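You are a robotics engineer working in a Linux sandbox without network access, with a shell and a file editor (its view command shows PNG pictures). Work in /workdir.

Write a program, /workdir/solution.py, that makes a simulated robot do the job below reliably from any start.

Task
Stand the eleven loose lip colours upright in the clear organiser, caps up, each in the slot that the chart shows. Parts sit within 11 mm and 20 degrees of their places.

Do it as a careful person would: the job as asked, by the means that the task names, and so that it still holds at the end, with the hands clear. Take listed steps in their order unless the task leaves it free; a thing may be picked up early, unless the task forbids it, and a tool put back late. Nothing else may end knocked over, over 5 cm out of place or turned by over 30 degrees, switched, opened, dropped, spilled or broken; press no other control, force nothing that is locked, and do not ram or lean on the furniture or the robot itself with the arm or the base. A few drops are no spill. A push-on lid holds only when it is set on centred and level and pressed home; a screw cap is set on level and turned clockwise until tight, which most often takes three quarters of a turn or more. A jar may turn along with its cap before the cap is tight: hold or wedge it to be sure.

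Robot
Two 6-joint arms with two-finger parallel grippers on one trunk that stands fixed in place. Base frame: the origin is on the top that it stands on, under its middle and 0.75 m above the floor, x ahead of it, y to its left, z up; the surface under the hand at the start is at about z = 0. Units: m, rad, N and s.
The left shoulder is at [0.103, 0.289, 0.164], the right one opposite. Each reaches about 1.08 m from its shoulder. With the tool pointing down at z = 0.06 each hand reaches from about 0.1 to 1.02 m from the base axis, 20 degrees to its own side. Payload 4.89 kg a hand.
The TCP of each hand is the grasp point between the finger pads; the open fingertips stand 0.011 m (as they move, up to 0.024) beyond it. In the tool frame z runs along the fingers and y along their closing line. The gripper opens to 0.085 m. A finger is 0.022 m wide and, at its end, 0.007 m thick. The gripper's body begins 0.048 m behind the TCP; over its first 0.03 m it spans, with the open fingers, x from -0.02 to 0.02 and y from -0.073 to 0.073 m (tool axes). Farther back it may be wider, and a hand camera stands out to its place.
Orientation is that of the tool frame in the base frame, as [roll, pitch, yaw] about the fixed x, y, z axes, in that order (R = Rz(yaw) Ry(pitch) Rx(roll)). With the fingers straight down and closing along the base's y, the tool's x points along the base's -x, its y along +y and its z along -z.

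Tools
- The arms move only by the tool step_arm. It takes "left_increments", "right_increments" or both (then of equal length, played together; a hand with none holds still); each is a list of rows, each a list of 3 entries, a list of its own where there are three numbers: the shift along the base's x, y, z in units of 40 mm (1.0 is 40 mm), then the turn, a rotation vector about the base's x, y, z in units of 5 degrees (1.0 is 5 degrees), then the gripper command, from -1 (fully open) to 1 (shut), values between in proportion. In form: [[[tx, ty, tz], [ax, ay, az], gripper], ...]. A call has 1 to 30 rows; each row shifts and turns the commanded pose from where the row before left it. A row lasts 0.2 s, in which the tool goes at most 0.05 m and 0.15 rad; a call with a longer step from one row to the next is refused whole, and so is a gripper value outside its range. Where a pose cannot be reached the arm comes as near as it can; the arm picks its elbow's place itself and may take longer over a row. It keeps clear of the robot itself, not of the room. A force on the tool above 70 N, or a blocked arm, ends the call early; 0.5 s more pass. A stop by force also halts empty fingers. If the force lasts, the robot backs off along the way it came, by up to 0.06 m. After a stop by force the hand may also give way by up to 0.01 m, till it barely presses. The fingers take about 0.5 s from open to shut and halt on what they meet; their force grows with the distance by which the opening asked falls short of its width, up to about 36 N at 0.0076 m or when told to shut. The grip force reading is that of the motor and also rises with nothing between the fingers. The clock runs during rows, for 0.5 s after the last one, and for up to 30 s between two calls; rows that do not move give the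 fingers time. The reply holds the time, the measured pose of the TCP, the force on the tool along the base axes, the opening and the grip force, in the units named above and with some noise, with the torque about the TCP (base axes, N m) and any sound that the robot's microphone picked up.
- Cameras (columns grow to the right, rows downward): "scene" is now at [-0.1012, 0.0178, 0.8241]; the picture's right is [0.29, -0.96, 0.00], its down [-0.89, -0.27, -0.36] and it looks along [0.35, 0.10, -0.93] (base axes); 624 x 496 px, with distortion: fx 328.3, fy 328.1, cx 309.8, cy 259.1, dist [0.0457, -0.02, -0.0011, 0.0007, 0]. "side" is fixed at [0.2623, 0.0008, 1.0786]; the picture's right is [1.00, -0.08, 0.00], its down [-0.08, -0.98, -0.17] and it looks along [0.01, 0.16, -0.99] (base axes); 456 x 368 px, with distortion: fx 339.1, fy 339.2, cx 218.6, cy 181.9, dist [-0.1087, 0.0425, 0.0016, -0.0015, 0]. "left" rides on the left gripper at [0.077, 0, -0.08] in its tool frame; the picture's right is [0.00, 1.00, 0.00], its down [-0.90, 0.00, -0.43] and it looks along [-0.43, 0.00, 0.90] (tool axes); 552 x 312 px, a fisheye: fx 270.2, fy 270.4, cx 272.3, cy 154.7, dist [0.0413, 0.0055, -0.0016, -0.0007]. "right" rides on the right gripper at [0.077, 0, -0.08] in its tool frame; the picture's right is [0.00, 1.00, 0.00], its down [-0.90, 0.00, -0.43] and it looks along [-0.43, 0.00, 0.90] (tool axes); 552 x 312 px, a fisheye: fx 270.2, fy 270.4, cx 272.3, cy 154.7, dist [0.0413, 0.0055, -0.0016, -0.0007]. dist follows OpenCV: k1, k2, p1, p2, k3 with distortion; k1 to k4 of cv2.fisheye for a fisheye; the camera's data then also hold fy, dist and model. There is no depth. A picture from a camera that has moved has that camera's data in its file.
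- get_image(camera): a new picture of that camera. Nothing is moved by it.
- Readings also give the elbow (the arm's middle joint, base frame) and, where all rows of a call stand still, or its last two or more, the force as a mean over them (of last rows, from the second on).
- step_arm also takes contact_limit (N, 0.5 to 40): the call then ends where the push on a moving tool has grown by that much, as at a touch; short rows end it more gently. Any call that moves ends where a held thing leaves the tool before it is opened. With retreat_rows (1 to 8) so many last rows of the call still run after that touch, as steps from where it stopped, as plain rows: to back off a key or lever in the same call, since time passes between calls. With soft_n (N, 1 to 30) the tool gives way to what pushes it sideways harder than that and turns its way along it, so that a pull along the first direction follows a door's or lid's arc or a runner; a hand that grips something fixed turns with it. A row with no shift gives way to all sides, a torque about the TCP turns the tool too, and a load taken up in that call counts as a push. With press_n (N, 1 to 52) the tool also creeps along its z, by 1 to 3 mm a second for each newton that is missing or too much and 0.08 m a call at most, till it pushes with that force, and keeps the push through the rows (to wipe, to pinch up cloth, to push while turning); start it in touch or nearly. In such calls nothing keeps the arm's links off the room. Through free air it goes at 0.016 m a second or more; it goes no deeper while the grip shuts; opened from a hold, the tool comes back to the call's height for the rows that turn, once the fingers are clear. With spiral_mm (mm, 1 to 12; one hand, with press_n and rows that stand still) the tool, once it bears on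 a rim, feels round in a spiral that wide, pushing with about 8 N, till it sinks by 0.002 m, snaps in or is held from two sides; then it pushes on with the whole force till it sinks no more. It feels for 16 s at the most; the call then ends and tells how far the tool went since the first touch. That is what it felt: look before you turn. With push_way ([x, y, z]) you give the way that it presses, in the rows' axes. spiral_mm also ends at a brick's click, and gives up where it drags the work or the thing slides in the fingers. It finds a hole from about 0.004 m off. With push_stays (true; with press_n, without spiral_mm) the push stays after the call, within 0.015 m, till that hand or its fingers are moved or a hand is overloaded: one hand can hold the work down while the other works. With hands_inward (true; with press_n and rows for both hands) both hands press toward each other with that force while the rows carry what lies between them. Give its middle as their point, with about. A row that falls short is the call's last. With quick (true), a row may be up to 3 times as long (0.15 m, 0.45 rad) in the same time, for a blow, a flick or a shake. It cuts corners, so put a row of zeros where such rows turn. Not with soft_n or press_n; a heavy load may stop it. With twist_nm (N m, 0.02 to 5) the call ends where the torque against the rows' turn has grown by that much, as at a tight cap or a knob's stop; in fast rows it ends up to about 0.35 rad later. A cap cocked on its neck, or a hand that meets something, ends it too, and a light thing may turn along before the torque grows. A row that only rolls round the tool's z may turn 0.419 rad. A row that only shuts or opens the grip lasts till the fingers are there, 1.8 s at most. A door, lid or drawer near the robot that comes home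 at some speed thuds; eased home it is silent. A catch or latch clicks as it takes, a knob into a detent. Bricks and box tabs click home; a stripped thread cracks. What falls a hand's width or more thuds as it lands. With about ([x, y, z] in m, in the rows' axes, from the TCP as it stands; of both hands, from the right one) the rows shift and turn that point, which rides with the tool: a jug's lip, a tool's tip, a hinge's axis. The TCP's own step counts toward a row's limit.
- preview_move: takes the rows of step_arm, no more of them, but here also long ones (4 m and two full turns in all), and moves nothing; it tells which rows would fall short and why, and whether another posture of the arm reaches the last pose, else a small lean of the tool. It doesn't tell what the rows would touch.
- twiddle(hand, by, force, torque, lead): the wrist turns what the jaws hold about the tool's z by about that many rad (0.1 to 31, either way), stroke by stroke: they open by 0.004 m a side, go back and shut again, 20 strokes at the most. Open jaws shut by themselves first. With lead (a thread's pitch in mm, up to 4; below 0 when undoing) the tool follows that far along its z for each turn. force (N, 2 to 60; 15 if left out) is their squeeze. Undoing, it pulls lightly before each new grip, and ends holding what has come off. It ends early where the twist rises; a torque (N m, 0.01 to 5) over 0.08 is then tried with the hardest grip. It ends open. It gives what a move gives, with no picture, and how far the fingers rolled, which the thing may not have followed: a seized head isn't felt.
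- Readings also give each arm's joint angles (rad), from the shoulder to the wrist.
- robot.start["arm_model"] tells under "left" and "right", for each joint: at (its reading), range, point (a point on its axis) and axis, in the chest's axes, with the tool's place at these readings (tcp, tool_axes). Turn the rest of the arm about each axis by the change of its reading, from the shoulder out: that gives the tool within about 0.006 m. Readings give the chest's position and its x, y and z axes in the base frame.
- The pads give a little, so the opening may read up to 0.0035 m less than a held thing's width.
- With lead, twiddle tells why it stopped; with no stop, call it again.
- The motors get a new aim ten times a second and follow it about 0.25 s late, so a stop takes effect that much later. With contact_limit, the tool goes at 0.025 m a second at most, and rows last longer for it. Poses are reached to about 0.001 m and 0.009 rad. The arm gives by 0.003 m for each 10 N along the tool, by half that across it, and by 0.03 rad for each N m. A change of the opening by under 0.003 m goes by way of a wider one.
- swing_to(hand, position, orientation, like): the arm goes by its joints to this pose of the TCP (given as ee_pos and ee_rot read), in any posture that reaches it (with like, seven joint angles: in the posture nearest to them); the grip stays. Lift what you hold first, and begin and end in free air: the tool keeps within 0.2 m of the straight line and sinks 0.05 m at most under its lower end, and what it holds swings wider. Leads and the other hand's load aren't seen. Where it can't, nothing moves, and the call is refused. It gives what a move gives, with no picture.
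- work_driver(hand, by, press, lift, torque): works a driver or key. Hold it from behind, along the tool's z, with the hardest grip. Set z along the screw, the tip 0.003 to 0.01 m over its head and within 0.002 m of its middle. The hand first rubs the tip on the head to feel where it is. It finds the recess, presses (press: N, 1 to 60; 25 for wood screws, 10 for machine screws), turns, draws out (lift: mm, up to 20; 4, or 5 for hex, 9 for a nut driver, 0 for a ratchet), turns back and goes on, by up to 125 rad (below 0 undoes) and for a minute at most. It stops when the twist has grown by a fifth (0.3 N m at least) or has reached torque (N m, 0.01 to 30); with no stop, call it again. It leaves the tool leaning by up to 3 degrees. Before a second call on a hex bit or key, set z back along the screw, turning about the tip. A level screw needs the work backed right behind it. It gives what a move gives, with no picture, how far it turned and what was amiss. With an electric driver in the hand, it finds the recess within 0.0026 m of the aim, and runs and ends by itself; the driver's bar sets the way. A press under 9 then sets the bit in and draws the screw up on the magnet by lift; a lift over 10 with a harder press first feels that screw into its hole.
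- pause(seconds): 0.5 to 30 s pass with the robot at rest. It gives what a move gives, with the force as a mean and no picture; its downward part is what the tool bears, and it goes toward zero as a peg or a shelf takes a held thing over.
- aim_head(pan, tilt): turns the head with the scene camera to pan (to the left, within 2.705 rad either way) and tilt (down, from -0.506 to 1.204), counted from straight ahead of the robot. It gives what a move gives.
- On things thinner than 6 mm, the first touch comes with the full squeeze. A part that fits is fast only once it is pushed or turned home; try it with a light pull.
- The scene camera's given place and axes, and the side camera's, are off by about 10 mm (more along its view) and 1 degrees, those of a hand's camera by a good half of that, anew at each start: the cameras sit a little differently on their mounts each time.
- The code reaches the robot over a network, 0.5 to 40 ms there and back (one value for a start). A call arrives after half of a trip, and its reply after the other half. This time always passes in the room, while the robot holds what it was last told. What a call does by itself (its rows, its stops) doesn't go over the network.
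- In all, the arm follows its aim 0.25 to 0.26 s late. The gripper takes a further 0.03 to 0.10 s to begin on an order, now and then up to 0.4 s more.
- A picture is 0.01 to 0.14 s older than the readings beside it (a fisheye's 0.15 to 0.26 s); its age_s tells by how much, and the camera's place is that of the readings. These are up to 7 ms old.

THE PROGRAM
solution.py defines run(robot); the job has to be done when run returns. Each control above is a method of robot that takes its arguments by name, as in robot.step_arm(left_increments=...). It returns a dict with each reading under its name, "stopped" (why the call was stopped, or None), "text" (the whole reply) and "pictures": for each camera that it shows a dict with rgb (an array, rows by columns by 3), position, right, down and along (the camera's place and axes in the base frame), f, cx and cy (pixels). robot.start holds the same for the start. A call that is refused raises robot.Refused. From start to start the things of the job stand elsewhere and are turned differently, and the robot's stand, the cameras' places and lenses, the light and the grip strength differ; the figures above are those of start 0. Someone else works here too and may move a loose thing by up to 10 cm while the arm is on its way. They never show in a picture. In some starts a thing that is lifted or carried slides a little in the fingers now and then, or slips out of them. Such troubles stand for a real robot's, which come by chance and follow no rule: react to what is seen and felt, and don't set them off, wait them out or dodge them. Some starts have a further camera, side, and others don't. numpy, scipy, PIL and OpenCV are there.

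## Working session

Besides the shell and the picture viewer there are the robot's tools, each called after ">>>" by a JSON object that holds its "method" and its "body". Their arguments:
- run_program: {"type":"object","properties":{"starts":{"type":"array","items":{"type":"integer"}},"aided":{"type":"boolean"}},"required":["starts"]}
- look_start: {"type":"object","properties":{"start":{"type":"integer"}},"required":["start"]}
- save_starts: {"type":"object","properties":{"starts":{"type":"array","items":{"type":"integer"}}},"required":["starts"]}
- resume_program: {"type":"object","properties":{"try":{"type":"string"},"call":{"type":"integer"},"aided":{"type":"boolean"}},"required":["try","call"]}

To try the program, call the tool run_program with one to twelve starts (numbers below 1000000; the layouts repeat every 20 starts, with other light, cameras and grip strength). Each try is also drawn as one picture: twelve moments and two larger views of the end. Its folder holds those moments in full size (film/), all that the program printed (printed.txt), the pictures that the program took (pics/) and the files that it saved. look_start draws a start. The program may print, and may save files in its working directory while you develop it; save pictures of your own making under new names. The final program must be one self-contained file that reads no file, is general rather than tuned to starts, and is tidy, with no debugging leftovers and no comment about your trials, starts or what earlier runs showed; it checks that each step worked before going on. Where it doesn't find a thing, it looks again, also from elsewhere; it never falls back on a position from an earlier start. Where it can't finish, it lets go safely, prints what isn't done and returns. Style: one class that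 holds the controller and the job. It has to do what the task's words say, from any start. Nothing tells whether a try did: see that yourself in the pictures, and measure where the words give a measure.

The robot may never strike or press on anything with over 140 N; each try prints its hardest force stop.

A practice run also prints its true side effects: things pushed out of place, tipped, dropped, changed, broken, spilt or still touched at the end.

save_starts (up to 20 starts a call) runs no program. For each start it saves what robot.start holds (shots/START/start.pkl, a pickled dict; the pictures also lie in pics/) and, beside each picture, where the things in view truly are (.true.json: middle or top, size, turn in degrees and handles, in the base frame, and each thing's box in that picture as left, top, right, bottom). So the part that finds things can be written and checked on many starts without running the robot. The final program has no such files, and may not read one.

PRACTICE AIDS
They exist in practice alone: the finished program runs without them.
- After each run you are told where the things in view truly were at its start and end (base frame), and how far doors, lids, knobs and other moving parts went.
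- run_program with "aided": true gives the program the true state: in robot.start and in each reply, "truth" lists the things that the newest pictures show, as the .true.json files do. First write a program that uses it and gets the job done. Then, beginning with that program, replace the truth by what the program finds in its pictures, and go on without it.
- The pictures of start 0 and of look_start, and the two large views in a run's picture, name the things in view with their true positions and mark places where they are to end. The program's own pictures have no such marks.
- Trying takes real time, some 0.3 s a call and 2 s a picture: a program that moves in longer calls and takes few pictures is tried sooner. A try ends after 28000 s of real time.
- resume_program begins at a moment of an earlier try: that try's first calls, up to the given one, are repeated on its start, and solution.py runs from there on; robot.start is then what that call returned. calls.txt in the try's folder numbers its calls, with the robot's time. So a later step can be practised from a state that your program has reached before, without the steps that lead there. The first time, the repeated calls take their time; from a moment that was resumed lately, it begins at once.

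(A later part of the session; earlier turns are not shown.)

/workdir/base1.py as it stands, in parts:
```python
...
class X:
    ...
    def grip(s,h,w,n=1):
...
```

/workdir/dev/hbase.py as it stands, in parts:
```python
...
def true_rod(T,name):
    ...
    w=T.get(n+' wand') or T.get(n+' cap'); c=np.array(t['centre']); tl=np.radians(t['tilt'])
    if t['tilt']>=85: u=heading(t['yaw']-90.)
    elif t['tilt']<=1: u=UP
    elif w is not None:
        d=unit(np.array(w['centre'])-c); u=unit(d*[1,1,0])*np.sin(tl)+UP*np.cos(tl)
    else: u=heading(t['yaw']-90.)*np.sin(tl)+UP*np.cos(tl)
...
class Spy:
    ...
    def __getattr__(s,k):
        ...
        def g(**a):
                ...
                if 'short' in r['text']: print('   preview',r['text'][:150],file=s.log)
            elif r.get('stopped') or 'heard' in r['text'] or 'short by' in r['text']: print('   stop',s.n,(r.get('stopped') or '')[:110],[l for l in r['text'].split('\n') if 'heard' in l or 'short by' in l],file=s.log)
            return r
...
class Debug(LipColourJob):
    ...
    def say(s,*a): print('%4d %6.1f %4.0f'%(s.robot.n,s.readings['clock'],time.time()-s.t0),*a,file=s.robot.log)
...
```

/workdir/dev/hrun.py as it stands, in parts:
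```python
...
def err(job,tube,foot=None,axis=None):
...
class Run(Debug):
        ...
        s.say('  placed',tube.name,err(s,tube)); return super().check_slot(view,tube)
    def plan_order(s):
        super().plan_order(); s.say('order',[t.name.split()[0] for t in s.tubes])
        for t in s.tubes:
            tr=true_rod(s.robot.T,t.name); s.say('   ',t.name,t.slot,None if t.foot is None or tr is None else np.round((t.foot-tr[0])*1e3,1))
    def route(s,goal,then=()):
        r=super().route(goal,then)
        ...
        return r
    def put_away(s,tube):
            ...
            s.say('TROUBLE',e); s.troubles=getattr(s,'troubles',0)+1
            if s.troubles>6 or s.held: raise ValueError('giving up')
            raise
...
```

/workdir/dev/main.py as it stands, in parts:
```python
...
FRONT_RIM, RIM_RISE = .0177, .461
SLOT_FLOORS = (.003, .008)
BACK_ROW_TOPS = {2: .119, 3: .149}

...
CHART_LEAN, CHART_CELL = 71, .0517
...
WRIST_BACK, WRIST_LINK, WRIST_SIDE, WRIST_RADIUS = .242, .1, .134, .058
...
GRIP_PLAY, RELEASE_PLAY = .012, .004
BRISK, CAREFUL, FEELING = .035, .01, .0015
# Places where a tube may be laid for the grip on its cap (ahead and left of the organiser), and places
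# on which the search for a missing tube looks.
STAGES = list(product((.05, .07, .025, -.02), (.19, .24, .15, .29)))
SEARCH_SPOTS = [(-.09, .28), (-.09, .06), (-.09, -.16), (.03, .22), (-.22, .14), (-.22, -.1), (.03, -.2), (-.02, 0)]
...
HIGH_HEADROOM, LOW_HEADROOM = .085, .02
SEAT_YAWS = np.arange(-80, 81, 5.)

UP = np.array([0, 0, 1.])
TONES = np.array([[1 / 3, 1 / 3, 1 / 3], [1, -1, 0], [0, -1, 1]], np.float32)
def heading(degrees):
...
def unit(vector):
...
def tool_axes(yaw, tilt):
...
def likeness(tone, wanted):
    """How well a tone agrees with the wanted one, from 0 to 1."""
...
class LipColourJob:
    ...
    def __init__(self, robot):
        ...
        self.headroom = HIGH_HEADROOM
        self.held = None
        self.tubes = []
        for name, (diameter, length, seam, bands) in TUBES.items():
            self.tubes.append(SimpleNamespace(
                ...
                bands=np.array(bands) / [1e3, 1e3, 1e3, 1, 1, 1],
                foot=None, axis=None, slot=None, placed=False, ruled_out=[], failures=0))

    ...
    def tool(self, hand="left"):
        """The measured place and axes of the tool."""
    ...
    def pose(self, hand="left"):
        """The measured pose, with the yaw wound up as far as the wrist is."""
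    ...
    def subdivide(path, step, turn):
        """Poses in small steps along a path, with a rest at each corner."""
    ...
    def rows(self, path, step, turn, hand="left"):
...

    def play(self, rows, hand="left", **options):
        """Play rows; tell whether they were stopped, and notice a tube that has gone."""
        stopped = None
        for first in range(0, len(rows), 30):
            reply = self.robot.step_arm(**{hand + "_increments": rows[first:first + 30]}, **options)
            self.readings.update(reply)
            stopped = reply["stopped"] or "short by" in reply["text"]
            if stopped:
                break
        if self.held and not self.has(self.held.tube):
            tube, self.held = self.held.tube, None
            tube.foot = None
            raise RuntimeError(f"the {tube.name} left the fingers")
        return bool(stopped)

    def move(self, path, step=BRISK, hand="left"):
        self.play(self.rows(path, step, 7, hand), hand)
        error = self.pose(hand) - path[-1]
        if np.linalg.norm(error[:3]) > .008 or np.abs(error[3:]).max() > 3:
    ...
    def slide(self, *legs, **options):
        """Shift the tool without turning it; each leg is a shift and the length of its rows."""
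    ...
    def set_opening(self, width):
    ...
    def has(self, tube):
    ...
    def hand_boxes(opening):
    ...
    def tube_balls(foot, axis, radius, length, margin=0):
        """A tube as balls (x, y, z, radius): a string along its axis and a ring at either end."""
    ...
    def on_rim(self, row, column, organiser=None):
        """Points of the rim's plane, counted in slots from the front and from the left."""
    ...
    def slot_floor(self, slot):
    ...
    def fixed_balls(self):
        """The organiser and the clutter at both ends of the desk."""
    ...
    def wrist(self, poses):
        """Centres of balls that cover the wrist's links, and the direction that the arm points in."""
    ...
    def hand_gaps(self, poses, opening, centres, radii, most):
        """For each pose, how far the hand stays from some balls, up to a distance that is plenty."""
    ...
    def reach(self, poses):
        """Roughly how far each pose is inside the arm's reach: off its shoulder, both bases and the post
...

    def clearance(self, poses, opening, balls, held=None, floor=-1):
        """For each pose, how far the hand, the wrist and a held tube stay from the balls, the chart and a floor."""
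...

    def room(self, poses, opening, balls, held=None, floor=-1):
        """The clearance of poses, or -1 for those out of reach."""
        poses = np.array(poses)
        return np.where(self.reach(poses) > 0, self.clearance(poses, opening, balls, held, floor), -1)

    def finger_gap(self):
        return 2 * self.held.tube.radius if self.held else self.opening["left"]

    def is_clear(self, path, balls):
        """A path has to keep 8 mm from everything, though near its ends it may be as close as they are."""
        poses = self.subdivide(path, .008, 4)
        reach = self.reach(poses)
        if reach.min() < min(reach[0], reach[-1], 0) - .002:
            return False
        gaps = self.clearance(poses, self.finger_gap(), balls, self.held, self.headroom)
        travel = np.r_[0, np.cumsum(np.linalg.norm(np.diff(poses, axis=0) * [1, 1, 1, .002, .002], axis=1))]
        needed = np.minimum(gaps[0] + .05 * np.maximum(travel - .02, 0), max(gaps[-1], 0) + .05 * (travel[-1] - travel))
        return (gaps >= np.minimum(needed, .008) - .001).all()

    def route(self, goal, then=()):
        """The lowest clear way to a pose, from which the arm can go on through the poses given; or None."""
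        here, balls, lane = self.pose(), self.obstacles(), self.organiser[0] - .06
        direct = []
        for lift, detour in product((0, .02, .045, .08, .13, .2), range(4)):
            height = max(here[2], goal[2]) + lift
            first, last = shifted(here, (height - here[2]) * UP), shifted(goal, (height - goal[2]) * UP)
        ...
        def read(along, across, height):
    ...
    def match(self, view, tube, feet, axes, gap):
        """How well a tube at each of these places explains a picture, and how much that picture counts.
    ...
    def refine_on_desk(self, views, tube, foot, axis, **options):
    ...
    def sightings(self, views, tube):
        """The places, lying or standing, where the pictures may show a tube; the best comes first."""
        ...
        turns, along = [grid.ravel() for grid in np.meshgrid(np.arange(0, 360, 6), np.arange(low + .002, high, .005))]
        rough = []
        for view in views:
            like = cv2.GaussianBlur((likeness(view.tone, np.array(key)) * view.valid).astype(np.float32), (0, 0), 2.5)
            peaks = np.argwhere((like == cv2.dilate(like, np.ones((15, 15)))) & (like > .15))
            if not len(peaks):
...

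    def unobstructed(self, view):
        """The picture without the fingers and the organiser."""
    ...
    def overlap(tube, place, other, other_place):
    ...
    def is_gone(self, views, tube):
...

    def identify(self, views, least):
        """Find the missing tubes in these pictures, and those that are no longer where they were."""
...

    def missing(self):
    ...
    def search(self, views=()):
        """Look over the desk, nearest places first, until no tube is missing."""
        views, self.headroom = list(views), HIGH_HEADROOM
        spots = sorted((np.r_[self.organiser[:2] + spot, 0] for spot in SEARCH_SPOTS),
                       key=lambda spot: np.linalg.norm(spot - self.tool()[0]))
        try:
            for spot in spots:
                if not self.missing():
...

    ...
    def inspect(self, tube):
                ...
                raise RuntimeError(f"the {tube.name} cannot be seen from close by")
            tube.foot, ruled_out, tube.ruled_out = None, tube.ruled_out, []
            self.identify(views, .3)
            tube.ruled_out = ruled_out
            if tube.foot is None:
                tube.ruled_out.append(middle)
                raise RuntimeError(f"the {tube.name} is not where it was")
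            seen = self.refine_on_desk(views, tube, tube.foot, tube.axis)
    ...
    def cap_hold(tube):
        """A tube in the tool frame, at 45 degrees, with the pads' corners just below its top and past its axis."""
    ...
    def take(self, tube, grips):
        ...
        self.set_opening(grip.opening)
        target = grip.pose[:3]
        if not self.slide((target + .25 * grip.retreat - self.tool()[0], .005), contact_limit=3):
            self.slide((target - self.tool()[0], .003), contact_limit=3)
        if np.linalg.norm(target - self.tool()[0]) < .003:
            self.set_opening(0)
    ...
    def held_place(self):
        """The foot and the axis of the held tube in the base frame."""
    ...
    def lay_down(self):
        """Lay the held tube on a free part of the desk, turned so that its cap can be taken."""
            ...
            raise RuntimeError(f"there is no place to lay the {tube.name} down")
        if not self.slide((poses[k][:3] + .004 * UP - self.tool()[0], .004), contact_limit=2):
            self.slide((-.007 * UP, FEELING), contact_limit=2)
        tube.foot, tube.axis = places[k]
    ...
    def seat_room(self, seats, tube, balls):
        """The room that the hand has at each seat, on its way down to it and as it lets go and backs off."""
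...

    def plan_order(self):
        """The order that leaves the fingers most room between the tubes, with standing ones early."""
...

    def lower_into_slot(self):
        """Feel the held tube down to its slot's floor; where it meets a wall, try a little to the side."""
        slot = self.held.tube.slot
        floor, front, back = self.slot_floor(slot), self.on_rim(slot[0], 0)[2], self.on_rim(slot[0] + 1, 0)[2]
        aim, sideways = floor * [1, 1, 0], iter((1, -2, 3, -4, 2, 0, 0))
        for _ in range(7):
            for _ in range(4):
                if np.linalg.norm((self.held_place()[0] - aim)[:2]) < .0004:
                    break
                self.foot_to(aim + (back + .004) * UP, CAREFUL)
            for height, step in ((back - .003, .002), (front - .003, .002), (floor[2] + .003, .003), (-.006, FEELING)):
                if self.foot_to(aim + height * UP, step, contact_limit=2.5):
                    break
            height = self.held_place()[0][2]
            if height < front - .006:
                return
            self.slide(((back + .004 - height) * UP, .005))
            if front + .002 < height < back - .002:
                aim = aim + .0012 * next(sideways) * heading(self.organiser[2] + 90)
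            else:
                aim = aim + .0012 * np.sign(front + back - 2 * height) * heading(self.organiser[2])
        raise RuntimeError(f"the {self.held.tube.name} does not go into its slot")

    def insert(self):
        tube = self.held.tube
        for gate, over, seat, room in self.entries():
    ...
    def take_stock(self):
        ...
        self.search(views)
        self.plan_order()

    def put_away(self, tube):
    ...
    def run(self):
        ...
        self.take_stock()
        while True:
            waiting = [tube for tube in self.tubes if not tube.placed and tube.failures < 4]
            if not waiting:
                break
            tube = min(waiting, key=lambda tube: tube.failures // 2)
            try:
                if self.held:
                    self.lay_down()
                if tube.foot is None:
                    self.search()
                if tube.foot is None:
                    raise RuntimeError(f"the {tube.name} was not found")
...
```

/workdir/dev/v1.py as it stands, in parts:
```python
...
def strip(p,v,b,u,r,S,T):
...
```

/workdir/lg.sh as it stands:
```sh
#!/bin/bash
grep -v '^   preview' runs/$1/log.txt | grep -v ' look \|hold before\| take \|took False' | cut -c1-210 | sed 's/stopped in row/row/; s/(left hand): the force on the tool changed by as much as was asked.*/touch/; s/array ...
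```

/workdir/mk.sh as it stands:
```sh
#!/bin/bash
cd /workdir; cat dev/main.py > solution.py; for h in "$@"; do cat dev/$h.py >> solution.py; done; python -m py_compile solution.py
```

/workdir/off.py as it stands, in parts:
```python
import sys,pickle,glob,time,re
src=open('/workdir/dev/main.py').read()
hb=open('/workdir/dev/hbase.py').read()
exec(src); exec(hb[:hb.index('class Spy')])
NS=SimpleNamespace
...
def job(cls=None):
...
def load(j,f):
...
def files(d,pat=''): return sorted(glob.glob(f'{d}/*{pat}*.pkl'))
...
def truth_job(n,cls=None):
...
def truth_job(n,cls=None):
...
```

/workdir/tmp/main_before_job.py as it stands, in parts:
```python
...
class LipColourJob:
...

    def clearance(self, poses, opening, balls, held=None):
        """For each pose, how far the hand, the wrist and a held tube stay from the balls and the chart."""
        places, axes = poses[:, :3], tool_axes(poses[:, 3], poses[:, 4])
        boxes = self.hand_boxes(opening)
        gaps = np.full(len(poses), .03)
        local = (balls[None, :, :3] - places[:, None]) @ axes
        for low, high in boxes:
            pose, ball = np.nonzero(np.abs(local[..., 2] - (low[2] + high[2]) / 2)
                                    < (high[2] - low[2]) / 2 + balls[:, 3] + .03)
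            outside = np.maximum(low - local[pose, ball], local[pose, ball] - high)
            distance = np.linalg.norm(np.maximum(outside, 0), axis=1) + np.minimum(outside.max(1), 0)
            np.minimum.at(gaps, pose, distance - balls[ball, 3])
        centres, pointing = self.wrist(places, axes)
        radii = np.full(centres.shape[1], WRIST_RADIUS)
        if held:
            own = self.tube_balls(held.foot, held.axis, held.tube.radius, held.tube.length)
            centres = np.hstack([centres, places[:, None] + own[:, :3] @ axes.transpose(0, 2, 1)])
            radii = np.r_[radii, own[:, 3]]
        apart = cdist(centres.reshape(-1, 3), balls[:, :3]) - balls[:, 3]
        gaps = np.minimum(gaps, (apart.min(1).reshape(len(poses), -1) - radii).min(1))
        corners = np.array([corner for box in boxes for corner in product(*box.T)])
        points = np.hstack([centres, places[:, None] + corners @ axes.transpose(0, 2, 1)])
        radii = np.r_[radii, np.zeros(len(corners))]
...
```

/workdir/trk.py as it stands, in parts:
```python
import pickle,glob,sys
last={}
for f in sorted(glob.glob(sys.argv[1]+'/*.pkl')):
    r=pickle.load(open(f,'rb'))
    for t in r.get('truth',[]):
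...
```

```bash
cd /workdir && cat >> off.py <<'EOF'
def restore(f,cls=None):
    """job as it was at a look, and that view"""
    j=job(cls); J=pickle.load(open(f,'rb'))['job']
    j.mount,j.organiser,j.chart,j.desk_tint=J['mount'],J['organiser'],J['chart'],J['tint']; j.headroom=LOW_HEADROOM
    for t in j.tubes: t.foot,t.axis,t.placed,t.slot=J['tubes'][t.name]
    j.by={t.name.split()[0]:t for t in j.tubes}
    if J['held']: j.held=NS(tube=j.by[J['held'][0].split()[0]],foot=J['held'][1],axis=J['held'][2])
    return j,load(j,f)
def show(views,out,cols=2,scale=1.5,mask=False):
    ims=[]
    for v in views:
        im=v.rgb.astype(np.float32); im=im*(150/np.median(im))
        if mask: im=im*(.5+.5*v.valid[...,None])
        im=cv2.resize(np.clip(im,0,255).astype(np.uint8),None,fx=scale,fy=scale,interpolation=cv2.INTER_CUBIC)
        for pts,col in getattr(v,'marks',[]):
            for p in pts: cv2.circle(im,tuple(int(x) for x in (p+.5)*scale),1,col,-1)
        if getattr(v,'crop',None) is not None: x0,y0,x1,y1=[int(c*scale) for c in v.crop]; im=im[y0:y1,x0:x1].copy()
        cv2.putText(im,getattr(v,'label',v.f.split('/')[-1]),(4,14),0,.45,(255,255,0),1); ims.append(im)
    while len(ims)%cols: ims.append(ims[0]*0)
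    cv2.imwrite(out,np.vstack([np.hstack(ims[i:i+cols]) for i in range(0,len(ims),cols)])[...,::-1])
EOF
python - <<'EOF'
h=open('/workdir/dev/hbase.py').read()
h=h.replace("    if t['tilt']>=85: u=heading(t['yaw']-90.)\n","    if t['tilt']>=85:\n        u=heading(t['yaw']-90.)\n        if w is not None: d=unit((np.array(w['centre'])-c)*[1,1,0]); u=u if u@d>.99 else d\n")
h=h.replace("print('   stop',s.n,(r.get('stopped') or '')[:110],","print('   stop',s.n,r['left_ee_pos'],r['left_contact_force'],(r.get('stopped') or '')[:110],")
open('/workdir/dev/hbase.py','w').write(h)
EOF
cat > t2.py <<'EOF'
from off import *
F=files('runs/020_start12'); V=[]
for k in (37,38,39,40):
    j,v=restore(F[k]); t=j.by['grey']; u=j.unobstructed(v); V.append(u)
    f,a=true_rod(v.T,t.name) or (None,None)
    if f is not None: print(k,j.match(u,t,f[None],a[None],.001),j.refine_on_desk([u],t,f,a).score,[(round(s.score,2),s.foot.round(3)) for s in j.sightings([u],t)])
show(V,'tmp/a.png',2,1.3,True)
EOF
python t2.py
```

```text
37 (array([0.51880493]), array([1.09856574])) 0.6233324789081964 [(np.float64(0.21), array([0.259, 0.046, 0.008])), (np.float64(0.2), array([0.276, 0.022, 0.   ])), (np.float64(0.1), array([ 0.267, -0.041,  0.008])), (np.float64(0.09), array([ 0.223, -0.099,  0.   ])), (np.float64(0.08), array([ 0.259, -0.064,  0.   ])), (np.float64(0.07), array([ 0.231, -0.126,  0.008])), (np.float64(0.07), array([0.323, 0.344, 0.008])), (np.float64(0.07), array([ 0.265, -0.124,  0.008]))]
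38 (array([0.539911]), array([0.52527417])) 0.5885973773915222 [(np.float64(0.62), array([0.307, 0.021, 0.008])), (np.float64(0.18), array([0.286, 0.024, 0.   ])), (np.float64(0.13), array([ 0.275, -0.059,  0.008])), (np.float64(0.09), array([ 0.285, -0.042,  0.008])), (np.float64(0.09), array([ 0.242, -0.124,  0.008])), (np.float64(0.08), array([ 0.215, -0.122,  0.008]))]
39 (array([0.46087499]), array([0.14888111])) 0.29325106442382615 [(np.float64(0.31), array([0.306, 0.021, 0.008])), (np.float64(0.14), array([0.282, 0.023, 0.   ])), (np.float64(0.09), array([ 0.284, -0.062,  0.   ])), (np.float64(0.09), array([ 0.287, -0.037,  0.008])), (np.float64(0.07), array([ 0.259, -0.039,  0.008]))]
40 (array([0.36855147]), array([0.45723058])) 0.48003012504595716 [(np.float64(0.52), array([0.306, 0.018, 0.008])), (np.float64(0.15), array([ 0.254, -0.086,  0.008])), (np.float64(0.14), array([0.284, 0.025, 0.   ])), (np.float64(0.1), array([ 0.215, -0.08 ,  0.008])), (np.float64(0.09), array([ 0.242, -0.095,  0.   ])), (np.float64(0.08), array([ 0.268, -0.062,  0.   ])), (np.float64(0.07), array([ 0.267, -0.121,  0.008]))]
```

View /workdir/tmp/a.png

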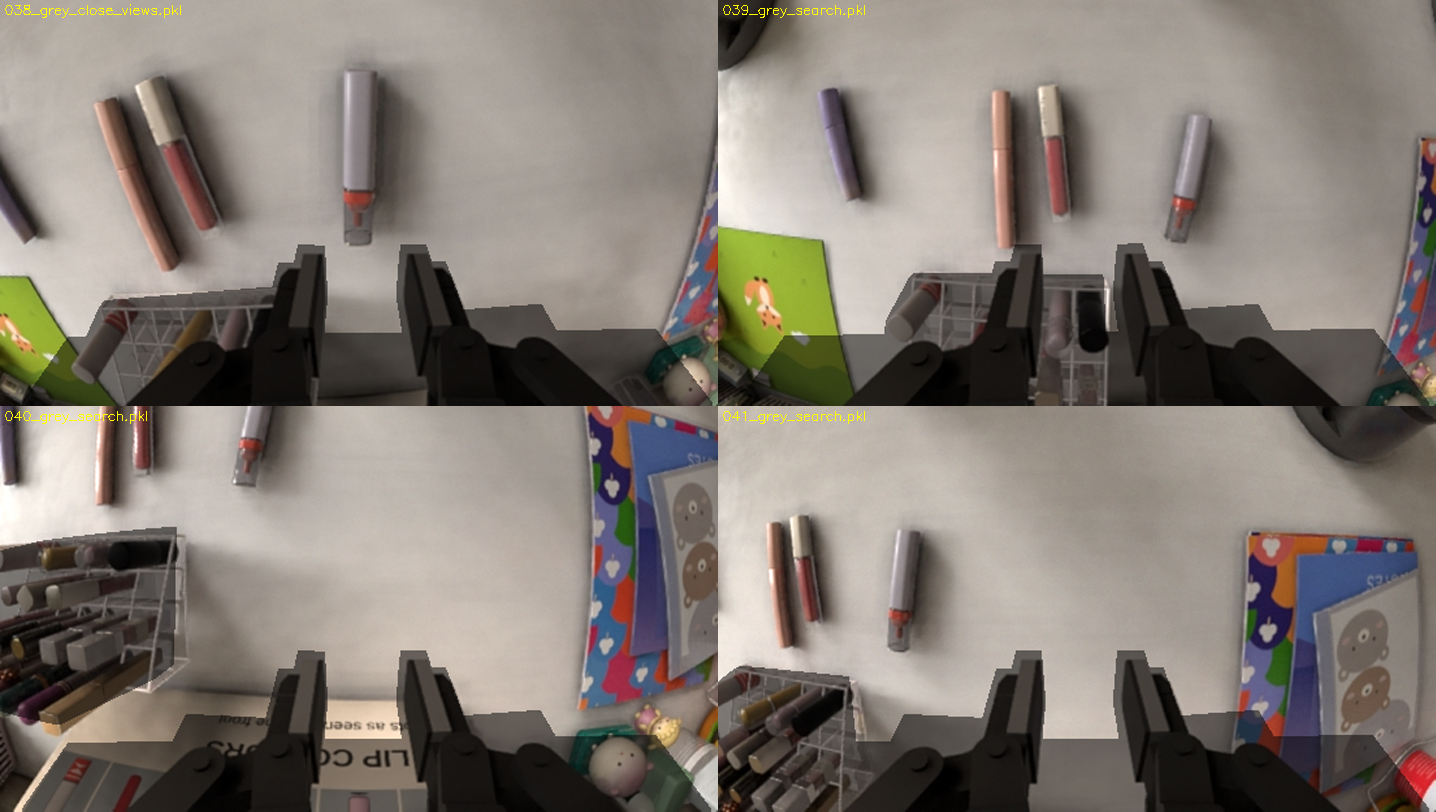

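```bash
cd /workdir && cat > t2.py <<'EOF'
from off import *
for n in (0,1,12,14):
  j=truth_job(n); T=j.tubes
  filled = [j.tube_balls(j.slot_floor(t.slot), UP, t.radius, t.length) for t in T]; rooms=[]
  for t in T:
    seats=j.seats(j.cap_hold(t)); rooms.append(np.array([j.seat_room(seats,t,b) for b in filled+[j.fixed_balls()]])); rooms[-1][-1,j.reach(seats)<.025]=-.01
  y=[(t.foot+t.axis*t.length/2)[1] for t in T]; h=[3 if t.axis[2]>.5 else 1 for t in T]
  for w in (0,.02,.05,.1,.3):
    @lru_cache(None)
    def best(done):
        ch=[]
        for k in set(range(11))-done:
            c,rest=best(done|{k}); r=rooms[k][[*done,-1]].min(0); cross=sum(h[i] for i in range(11) if i not in done and y[i]>y[k])
            ch.append((c+np.exp(-r.max()/.002)+w*cross,((k,r.max(),SEAT_YAWS[r.argmax()],cross),)+rest))
        return min(ch,default=(0,()))
    o=best(frozenset())[1]; print(n,w,sum(x[3] for x in o),' '.join('%s(%.1f,%d)'%(T[k].name[:3],r*1e3,yw) for k,r,yw,c in o))
EOF
python t2.py
```

```text
0 0 31 red(27.7,0) lil(9.9,5) gre(1.7,-40) ros(3.3,-40) mau(3.6,-35) yel(14.0,-5) pal(5.8,-65) cor(2.2,-30) che(9.3,-20) bla(11.2,-80) nud(8.6,-15)
0 0.02 13 red(27.7,0) gre(9.6,0) ros(3.3,-40) mau(3.6,-35) yel(14.0,-5) pal(5.8,-65) bla(11.2,-80) che(9.3,-20) cor(2.2,-30) nud(8.6,-15) lil(1.5,40)
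0 0.05 8 yel(30.0,-10) red(27.7,0) mau(6.5,0) ros(3.6,35) gre(2.2,35) pal(5.8,-65) bla(11.2,-80) che(9.3,-20) cor(2.2,-30) nud(8.6,-15) lil(1.5,40)
0 0.1 6 yel(30.0,-10) ros(5.9,-25) red(27.7,0) mau(2.1,-25) gre(2.2,35) pal(5.8,-65) bla(11.2,-80) che(9.3,-20) cor(2.2,-30) nud(8.6,-15) lil(1.5,40)
0 0.3 6 yel(30.0,-10) ros(5.9,-25) red(27.7,0) mau(2.1,-25) gre(2.2,35) pal(5.8,-65) bla(11.2,-80) che(9.3,-20) cor(2.2,-30) nud(8.6,-15) lil(1.5,40)
1 0 31 red(27.7,0) lil(9.9,5) gre(1.7,-40) ros(3.3,-40) mau(3.6,-35) yel(14.0,-5) pal(5.8,-65) cor(2.2,-30) che(9.3,-20) bla(11.2,-80) nud(8.6,-15)
1 0.02 13 red(27.7,0) gre(9.6,0) ros(3.3,-40) mau(3.6,-35) yel(14.0,-5) pal(5.8,-65) bla(11.2,-80) che(9.3,-20) cor(2.2,-30) nud(8.6,-15) lil(1.5,40)
1 0.05 8 yel(30.0,-10) red(27.7,0) mau(6.5,0) ros(3.6,35) gre(2.2,35) pal(5.8,-65) bla(11.2,-80) che(9.3,-20) cor(2.2,-30) nud(8.6,-15) lil(1.5,40)
1 0.1 6 yel(30.0,-10) ros(5.9,-25) red(27.7,0) mau(2.1,-25) gre(2.2,35) pal(5.8,-65) bla(11.2,-80) che(9.3,-20) cor(2.2,-30) nud(8.6,-15) lil(1.5,40)
1 0.3 6 yel(30.0,-10) ros(5.9,-25) red(27.7,0) mau(2.1,-25) gre(2.2,35) pal(5.8,-65) bla(11.2,-80) che(9.3,-20) cor(2.2,-30) nud(8.6,-15) lil(1.5,40)
12 0 29 red(27.7,0) lil(9.9,5) gre(1.7,-40) ros(3.3,-40) mau(3.6,-35) yel(14.0,-5) pal(5.8,-65) che(9.3,-20) cor(2.2,-30) bla(11.2,-80) nud(8.6,-15)
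12 0.02 12 red(27.7,0) gre(9.6,0) ros(3.3,-40) mau(3.6,-35) yel(14.0,-5) pal(5.8,-65) bla(11.2,-80) che(9.3,-20) cor(2.2,-30) nud(8.6,-15) lil(1.5,40)
12 0.05 7 yel(30.0,-10) red(27.7,0) mau(6.5,0) ros(3.6,35) gre(2.2,35) pal(5.8,-65) bla(11.2,-80) che(9.3,-20) cor(2.2,-30) nud(8.6,-15) lil(1.5,40)
12 0.1 7 yel(30.0,-10) red(27.7,0) mau(6.5,0) ros(3.6,35) gre(2.2,35) pal(5.8,-65) bla(11.2,-80) che(9.3,-20) cor(2.2,-30) nud(8.6,-15) lil(1.5,40)
12 0.3 6 yel(30.0,-10) red(27.7,0) ros(5.9,-25) mau(2.1,-25) gre(2.2,35) pal(5.8,-65) bla(11.2,-80) che(9.3,-20) cor(2.2,-30) nud(8.6,-15) lil(1.5,40)
14 0 30 red(27.7,0) lil(9.9,5) gre(1.7,-40) ros(3.3,-40) mau(3.6,-35) yel(14.0,-5) pal(5.8,-65) che(9.3,-20) cor(2.2,-30) bla(11.2,-80) nud(8.6,-15)
14 0.02 13 red(27.7,0) gre(9.6,0) ros(3.3,-40) mau(3.6,-35) yel(14.0,-5) pal(5.8,-65) bla(11.2,-80) che(9.3,-20) cor(2.2,-30) nud(8.6,-15) lil(1.5,40)
14 0.05 8 yel(30.0,-10) red(27.7,0) mau(6.5,0) ros(3.6,35) gre(2.2,35) pal(5.8,-65) bla(11.2,-80) che(9.3,-20) cor(2.2,-30) nud(8.6,-15) lil(1.5,40)
14 0.1 6 yel(30.0,-10) ros(5.9,-25) red(27.7,0) mau(2.1,-25) gre(2.2,35) pal(5.8,-65) bla(11.2,-80) che(9.3,-20) cor(2.2,-30) nud(8.6,-15) lil(1.5,40)
14 0.3 6 yel(30.0,-10) ros(5.9,-25) red(27.7,0) mau(2.1,-25) gre(2.2,35) pal(5.8,-65) bla(11.2,-80) che(9.3,-20) cor(2.2,-30) nud(8.6,-15) lil(1.5,40)
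```

```bash
cd /workdir && cat > ed.py <<'EOF'
"""tiny editing helper: replace methods of dev/main.py by name"""
import re
P='/workdir/dev/main.py'
def span(s,name):
    m=re.search(r'^(    @\w+\n)?    def %s\('%name,s,re.M); assert m,name
    e=re.compile(r'^(    @|    def |    # -----|def )',re.M).search(s,m.end()); return m.start(),e.start()
def put(name,text):
    s=open(P).read(); a,b=span(s,name); t=text.strip('\n')
    open(P,'w').write(s[:a]+(t+'\n\n'+('\n' if s[b:].startswith('def ') else '') if t else '')+s[b:])
def after(name,text):
    s=open(P).read(); a,b=span(s,name); open(P,'w').write(s[:b]+text.strip('\n')+'\n\n'+s[b:])
def sub(old,new):
    s=open(P).read(); assert s.count(old)==1,(s.count(old),old); open(P,'w').write(s.replace(old,new))
EOF
python - <<'EOF'
from ed import *
put('play','''
    def play(self, rows, hand="left", **options):
        """Play rows; tell whether they were stopped, and notice a tube that has gone."""
        stopped = None
        for first in range(0, len(rows), 30):
            reply = self.robot.step_arm(**{hand + "_increments": rows[first:first + 30]}, **options)
            self.readings.update(reply)
            stopped = reply["stopped"] or "short by" in reply["text"]
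            if stopped:
                break
        if self.held and not self.has(self.held.tube):
            tube = self.held.tube
            tube.last_seen = self.held_place()[0] + tube.length / 2 * self.held_place()[1]
            tube.foot = self.held = None
            self.set_opening(2 * tube.radius)
            raise RuntimeError(f"the {tube.name} left the fingers")
        return bool(stopped)
''')
after('slide','''
    def feel(self, point, step):
        """Bring the TCP gently to a point; tells whether it met something. A true touch comes again at once."""
        touch = None
        for _ in range(5):
            if not self.slide((point - self.tool()[0], step), contact_limit=TOUCH_FORCE):
                return False
            if touch is not None and np.linalg.norm(self.tool()[0] - touch) < .0012:
                break
            touch, step = self.tool()[0], min(step, FEELING)
        return True
''')
sub('''BRISK, CAREFUL, FEELING = .035, .01, .0015
''','''BRISK, CAREFUL, FEELING = .035, .01, .0015
TOUCH_FORCE = 3
''')
sub("foot=None, axis=None, slot=None, placed=False,","foot=None, axis=None, last_seen=None, slot=None, placed=False,")
sub('''        self.held = None
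        self.tubes = []''','''        self.held = None
        self.seat_rooms = None
        self.tubes = []''')
put('clearance','''
    def clearance(self, poses, opening, balls, held=None):
        """For each pose, how far the hand, the wrist and a held tube stay from the balls and the chart,
        and how high they stay over the desk."""
        places, axes = poses[:, :3], tool_axes(poses[:, 3], poses[:, 4])
        gaps = self.hand_gaps(poses, opening, balls[:, :3], balls[:, 3], .03)
        centres = self.wrist(poses)[0]
        radii = np.full(centres.shape[1], WRIST_RADIUS)
        if held:
            own = self.tube_balls(held.foot, held.axis, held.tube.radius, held.tube.length)
            centres = np.hstack([centres, places[:, None] + own[:, :3] @ axes.transpose(0, 2, 1)])
            radii = np.r_[radii, own[:, 3]]
        apart = np.array([(cdist(group, balls[:, :3]) - balls[:, 3]).min(1) for group in centres])
        gaps = np.minimum(gaps, (apart - radii).min(1))
        corners = np.array([corner for box in self.hand_boxes(opening) for corner in product(*box.T)])
        points = np.hstack([centres, places[:, None] + corners @ axes.transpose(0, 2, 1)])
        radii = np.r_[radii, np.zeros(len(corners))]
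        x, y, yaw = self.chart[:3] if self.chart is not None else self.organiser[:3] + [.125, 0, 0]
        facing = np.cos(np.radians(CHART_LEAN)) * UP - np.sin(np.radians(CHART_LEAN)) * heading(yaw)
        gaps = np.minimum(gaps, ((points - [x, y, 0]) @ facing - radii).min(1) - .008)
        return gaps, (points[..., 2] - radii).min(1)
''')
put('room','''
    def room(self, poses, opening, balls, held=None, floor=-1):
        """The clearance of poses, also from a floor; -1 for those out of reach."""
        poses = np.array(poses)
        gaps, heights = self.clearance(poses, opening, balls, held)
        return np.where(self.reach(poses) > 0, np.minimum(gaps, heights - floor), -1)
''')
put('is_clear','''
    def is_clear(self, path, balls):
        """A path has to keep 8 mm from everything and its headroom over the desk, though near its ends
        it may be as close and as low as they are."""
        poses = self.subdivide(path, .008, 4)
        reach = self.reach(poses)
        if reach.min() < min(reach[0], reach[-1], 0) - .002:
            return False
        gaps, heights = self.clearance(poses, self.finger_gap(), balls, self.held)
        travel = np.r_[0, np.cumsum(np.linalg.norm(np.diff(poses, axis=0) * [1, 1, 1, .002, .002], axis=1))]

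        def kept(values, plenty, slope):
            needed = np.minimum(values[0] + slope * np.maximum(travel - .02, 0), values[-1] + slope * (travel[-1] - travel))
            return (values >= np.minimum(needed, plenty) - .001).all()

        return kept(gaps, .008, .15) and kept(heights, self.headroom, .3)
''')
sub('''        target = grip.pose[:3]
        if not self.slide((target + .25 * grip.retreat - self.tool()[0], .005), contact_limit=3):
            self.slide((target - self.tool()[0], .003), contact_limit=3)
        if np.linalg.norm(target - self.tool()[0]) < .003:''','''        target = grip.pose[:3]
        if not self.feel(target + .25 * grip.retreat, .005):
            self.feel(target, .003)
        if np.linalg.norm(target - self.tool()[0]) < .003:''')
sub('''        if not self.slide((poses[k][:3] + .004 * UP - self.tool()[0], .004), contact_limit=2):
            self.slide((-.007 * UP, FEELING), contact_limit=2)''','''        if not self.feel(poses[k][:3] + .004 * UP, .004):
            self.slide((-.007 * UP, FEELING), contact_limit=TOUCH_FORCE)''')
put('plan_order','''
    def measure_seats(self):
        """For each tube and each yaw of the hand: the room at its seat beside each other tube, and with none."""
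        filled = [self.tube_balls(self.slot_floor(tube.slot), UP, tube.radius, tube.length) for tube in self.tubes]
        self.seat_rooms = []
        for tube in self.tubes:
            seats = self.seats(self.cap_hold(tube))
            rooms = np.array([self.seat_room(seats, tube, balls) for balls in filled + [self.fixed_balls()]])
            rooms[-1, self.reach(seats) < .025] = -.01
            self.seat_rooms.append(rooms)

    def next_tube(self):
        """The first in the order that leaves the fingers most room between the slots and carries few tubes
        over others. One that has given trouble waits, unless its slot would get closed in."""
        placed = frozenset(k for k, tube in enumerate(self.tubes) if tube.placed)
        waiting = {k for k, tube in enumerate(self.tubes) if not tube.placed and tube.failures < MOST_FAILURES}
        lefts = [-1 if tube.foot is None else tube.foot[1] for tube in self.tubes]
        hazards = [.3 if tube.foot is not None and tube.axis[2] > .5 else .1 for tube in self.tubes]

        def cost(k, done):
            room = self.seat_rooms[k][[*done, -1]].min(0).max()
            return (np.exp(-room / .002) + sum(hazards[i] for i in waiting - done if lefts[i] > lefts[k])
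                    + least(done | {k}))

        @lru_cache(maxsize=None)
        def least(done):
            return min((cost(k, done) for k in waiting - done), default=0)

        first = min(waiting, key=lambda k: cost(k, placed) + max(self.tubes[k].failures - 1, 0), default=None)
        return None if first is None else self.tubes[first]
''')
sub('''SEAT_YAWS = np.arange(-80, 81, 5.)
''','''SEAT_YAWS = np.arange(-80, 81, 5.)
MOST_FAILURES = 5
''')
put('foot_to','''
    def tcp_for(self, foot):
        """Where the TCP has to go for the held tube's foot to be at a point."""
        return self.tool()[0] + foot - self.held_place()[0]
''')
put('lower_into_slot','''
    def lower_into_slot(self):
        """Feel the held tube down to its slot's floor; where it meets a wall, try a little to the side."""
        slot = self.held.tube.slot
        floor, front, back = self.slot_floor(slot), self.on_rim(slot[0], 0)[2], self.on_rim(slot[0] + 1, 0)[2]
        aim, sideways = floor * [1, 1, 0], iter((1, -2, 3, -4, 2, 0, 0))
        allowed = max(.0004, (SLOT_WIDTH / 2 - self.held.tube.radius) / 5)
        for _ in range(7):
            for _ in range(4):
                if np.linalg.norm((self.held_place()[0] - aim)[:2]) < allowed:
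                    break
                self.slide((aim + (back + .004) * UP - self.held_place()[0], CAREFUL))
            for height, step in ((back - .003, .002), (front - .003, .002), (floor[2] + .003, .003), (-.006, FEELING)):
                if self.feel(self.tcp_for(aim + height * UP), step):
                    break
            height = self.held_place()[0][2]
            if height < front - .006:
                return
            self.slide(((back + .004 - height) * UP, .005))
            if front + .002 < height < back - .002:
                aim = aim + .0012 * next(sideways) * heading(self.organiser[2] + 90)
            else:
                aim = aim + .0012 * np.sign(front + back - 2 * height) * heading(self.organiser[2])
        raise RuntimeError(f"the {self.held.tube.name} does not go into its slot")
''')
sub('''SLOT_FLOORS = (.003, .008)
''','''SLOT_WIDTH, SLOT_FLOORS = .024, (.003, .008)
''')
sub("        self.plan_order()\n","        self.measure_seats()\n")
sub('''        while True:
            waiting = [tube for tube in self.tubes if not tube.placed and tube.failures < 4]
            if not waiting:
                break
            tube = min(waiting, key=lambda tube: tube.failures // 2)
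            try:
                if self.held:
                    self.lay_down()
                if tube.foot is None:
                    self.search()
''','''        while tube := self.next_tube():
            try:
                if self.held:
                    self.lay_down()
                if self.missing():
                    self.search()
''')
sub('''        spots = sorted((np.r_[self.organiser[:2] + spot, 0] for spot in SEARCH_SPOTS),
                       key=lambda spot: np.linalg.norm(spot - self.tool()[0]))
''','''        spots = sorted((np.r_[self.organiser[:2] + spot, 0] for spot in SEARCH_SPOTS),
                       key=lambda spot: np.linalg.norm(spot - self.tool()[0]))
        spots = [tube.last_seen * [1, 1, 0] for tube in self.missing() if tube.last_seen is not None] + spots
''')
sub('''        rough = []
        for view in views:
            like = cv2.GaussianBlur((likeness(view.tone, np.array(key)) * view.valid).astype(np.float32), (0, 0), 2.5)
''','''        rough = [] if tube.foot is None else [(tube.foot, tube.axis)]
        for view in views:
            like = np.max([likeness(view.tone, key * np.array([1, rich, rich])) for rich in (1, 1.4)], 0)
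            like = cv2.GaussianBlur((like * view.valid).astype(np.float32), (0, 0), 2.5)
''')
put('identify','''
    def identify(self, views, least, doubted=None):
        """Find the missing tubes in these pictures, those that are no longer where they were, and one in doubt."""
        views = [self.unobstructed(view) for view in views]
        loose = [tube for tube in self.tubes if not tube.placed]
        sought = [tube for tube in loose if tube.foot is None or tube is doubted or self.is_gone(views, tube)]
        known = [tube for tube in loose if not any(tube is other for other in sought)]
        places, best = [], {}
        for row, tube in enumerate(sought):
            for seen in self.sightings(views, tube):
                ruled_out = any(np.linalg.norm(seen.middle - middle) < .015 for middle in tube.ruled_out)
                if seen.score < least + .2 * ruled_out or any(self.overlap(tube, seen, other, other) for other in known):
                    continue
                column = next((k for k, place in enumerate(places) if self.overlap(tube, seen, *place)), len(places))
                if column == len(places):
                    places.append((tube, seen))
                best.setdefault((row, column), seen)
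        scores = np.zeros((len(sought), len(places)))
        for cell, seen in best.items():
            scores[cell] = seen.score
        if doubted:
            doubted.foot = None
        for cell in zip(*linear_sum_assignment(-scores)):
            if cell in best:
                sought[cell[0]].foot, sought[cell[0]].axis = best[cell].foot, best[cell].axis
''')
sub('''            tube.foot, ruled_out, tube.ruled_out = None, tube.ruled_out, []
            self.identify(views, .3)
            tube.ruled_out = ruled_out
            if tube.foot is None:
                tube.ruled_out.append(middle)
''','''            self.identify(views, .3, doubted=tube)
            if tube.foot is None:
                tube.ruled_out.append(middle)
                tube.last_seen = middle
''')
h=open('dev/hrun.py').read()
h=h.replace("def plan_order(s):\n        super().plan_order(); s.say('order',[t.name.split()[0] for t in s.tubes])","def measure_seats(s):\n        super().measure_seats()")
h=h.replace("""            if s.troubles>6 or s.held: raise ValueError('giving up')""","""            if s.troubles>9: raise ValueError('giving up')""")
h=h.replace("    def route(s,","""    def search(s,*a):
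        if s.missing(): s.say('search',[t.name for t in s.missing()]); s.tag='search'
        m=s.missing(); super().search(*a)
        for t in m: s.say('  found',t.name,None if t.foot is None else (np.round(t.foot,3),np.round(t.axis,2)),err(s,t))
        if s.missing():
            s.lost=getattr(s,'lost',0)+1
            if s.lost>1: raise ValueError('lost')
    def route(s,""")
open('dev/hrun.py','w').write(h)
EOF
cat > t_sight.py <<'EOF'
from off import *
import sys
from multiprocessing import Pool
def one(f):
    j,v=restore(f); u=j.unobstructed(v); out=[]
    t=j.by.get(f.split('/')[-1].split('_')[1])
    if t is None or t.placed: return out
    r=true_rod(v.T,t.name)
    if r is None: return out
    t.foot=None
    w=j.match(u,t,r[0][None],r[1][None],.001)[1][0]
    if w<.3: return out
    S=j.sightings([u],t); mid=r[0]+r[1]*t.length/2
    ok=[s.score for s in S if np.linalg.norm(s.middle-mid)<.008]; bad=[s.score for s in S if np.linalg.norm(s.middle-mid)>=.008]
    return [(f[-40:],t.name,max(ok,default=0),max(bad,default=0))]
if __name__=='__main__':
    F=[f for d in sys.argv[1:] for f in files(d,'close_views')]
    R=sum(Pool(2).map(one,F),[]); print(len(R))
    for r in sorted(R,key=lambda r:r[2]-r[3])[:8]: print(r[0],r[1],'%.2f %.2f'%r[2:])
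EOF
time python t_sight.py runs/020_*; ./mk.sh hbase hrun
```

```text
63
runs/020_start1/011_red_close_views.pkl red and white lipstick 0.00 0.40
ns/020_start16/027_lilac_close_views.pkl lilac gloss 0.42 0.39
uns/020_start16/021_pale_close_views.pkl pale pink gloss 0.52 0.49
uns/020_start1/036_black_close_views.pkl black lipstick 0.61 0.54
uns/020_start12/014_pale_close_views.pkl pale pink gloss 0.63 0.55
uns/020_start16/019_pale_close_views.pkl pale pink gloss 0.54 0.46
uns/020_start16/022_pale_close_views.pkl pale pink gloss 0.53 0.44
runs/020_start1/032_pale_close_views.pkl pale pink gloss 0.53 0.42
real	0m21.595s
user	0m36.908s
sys	0m2.374s
```

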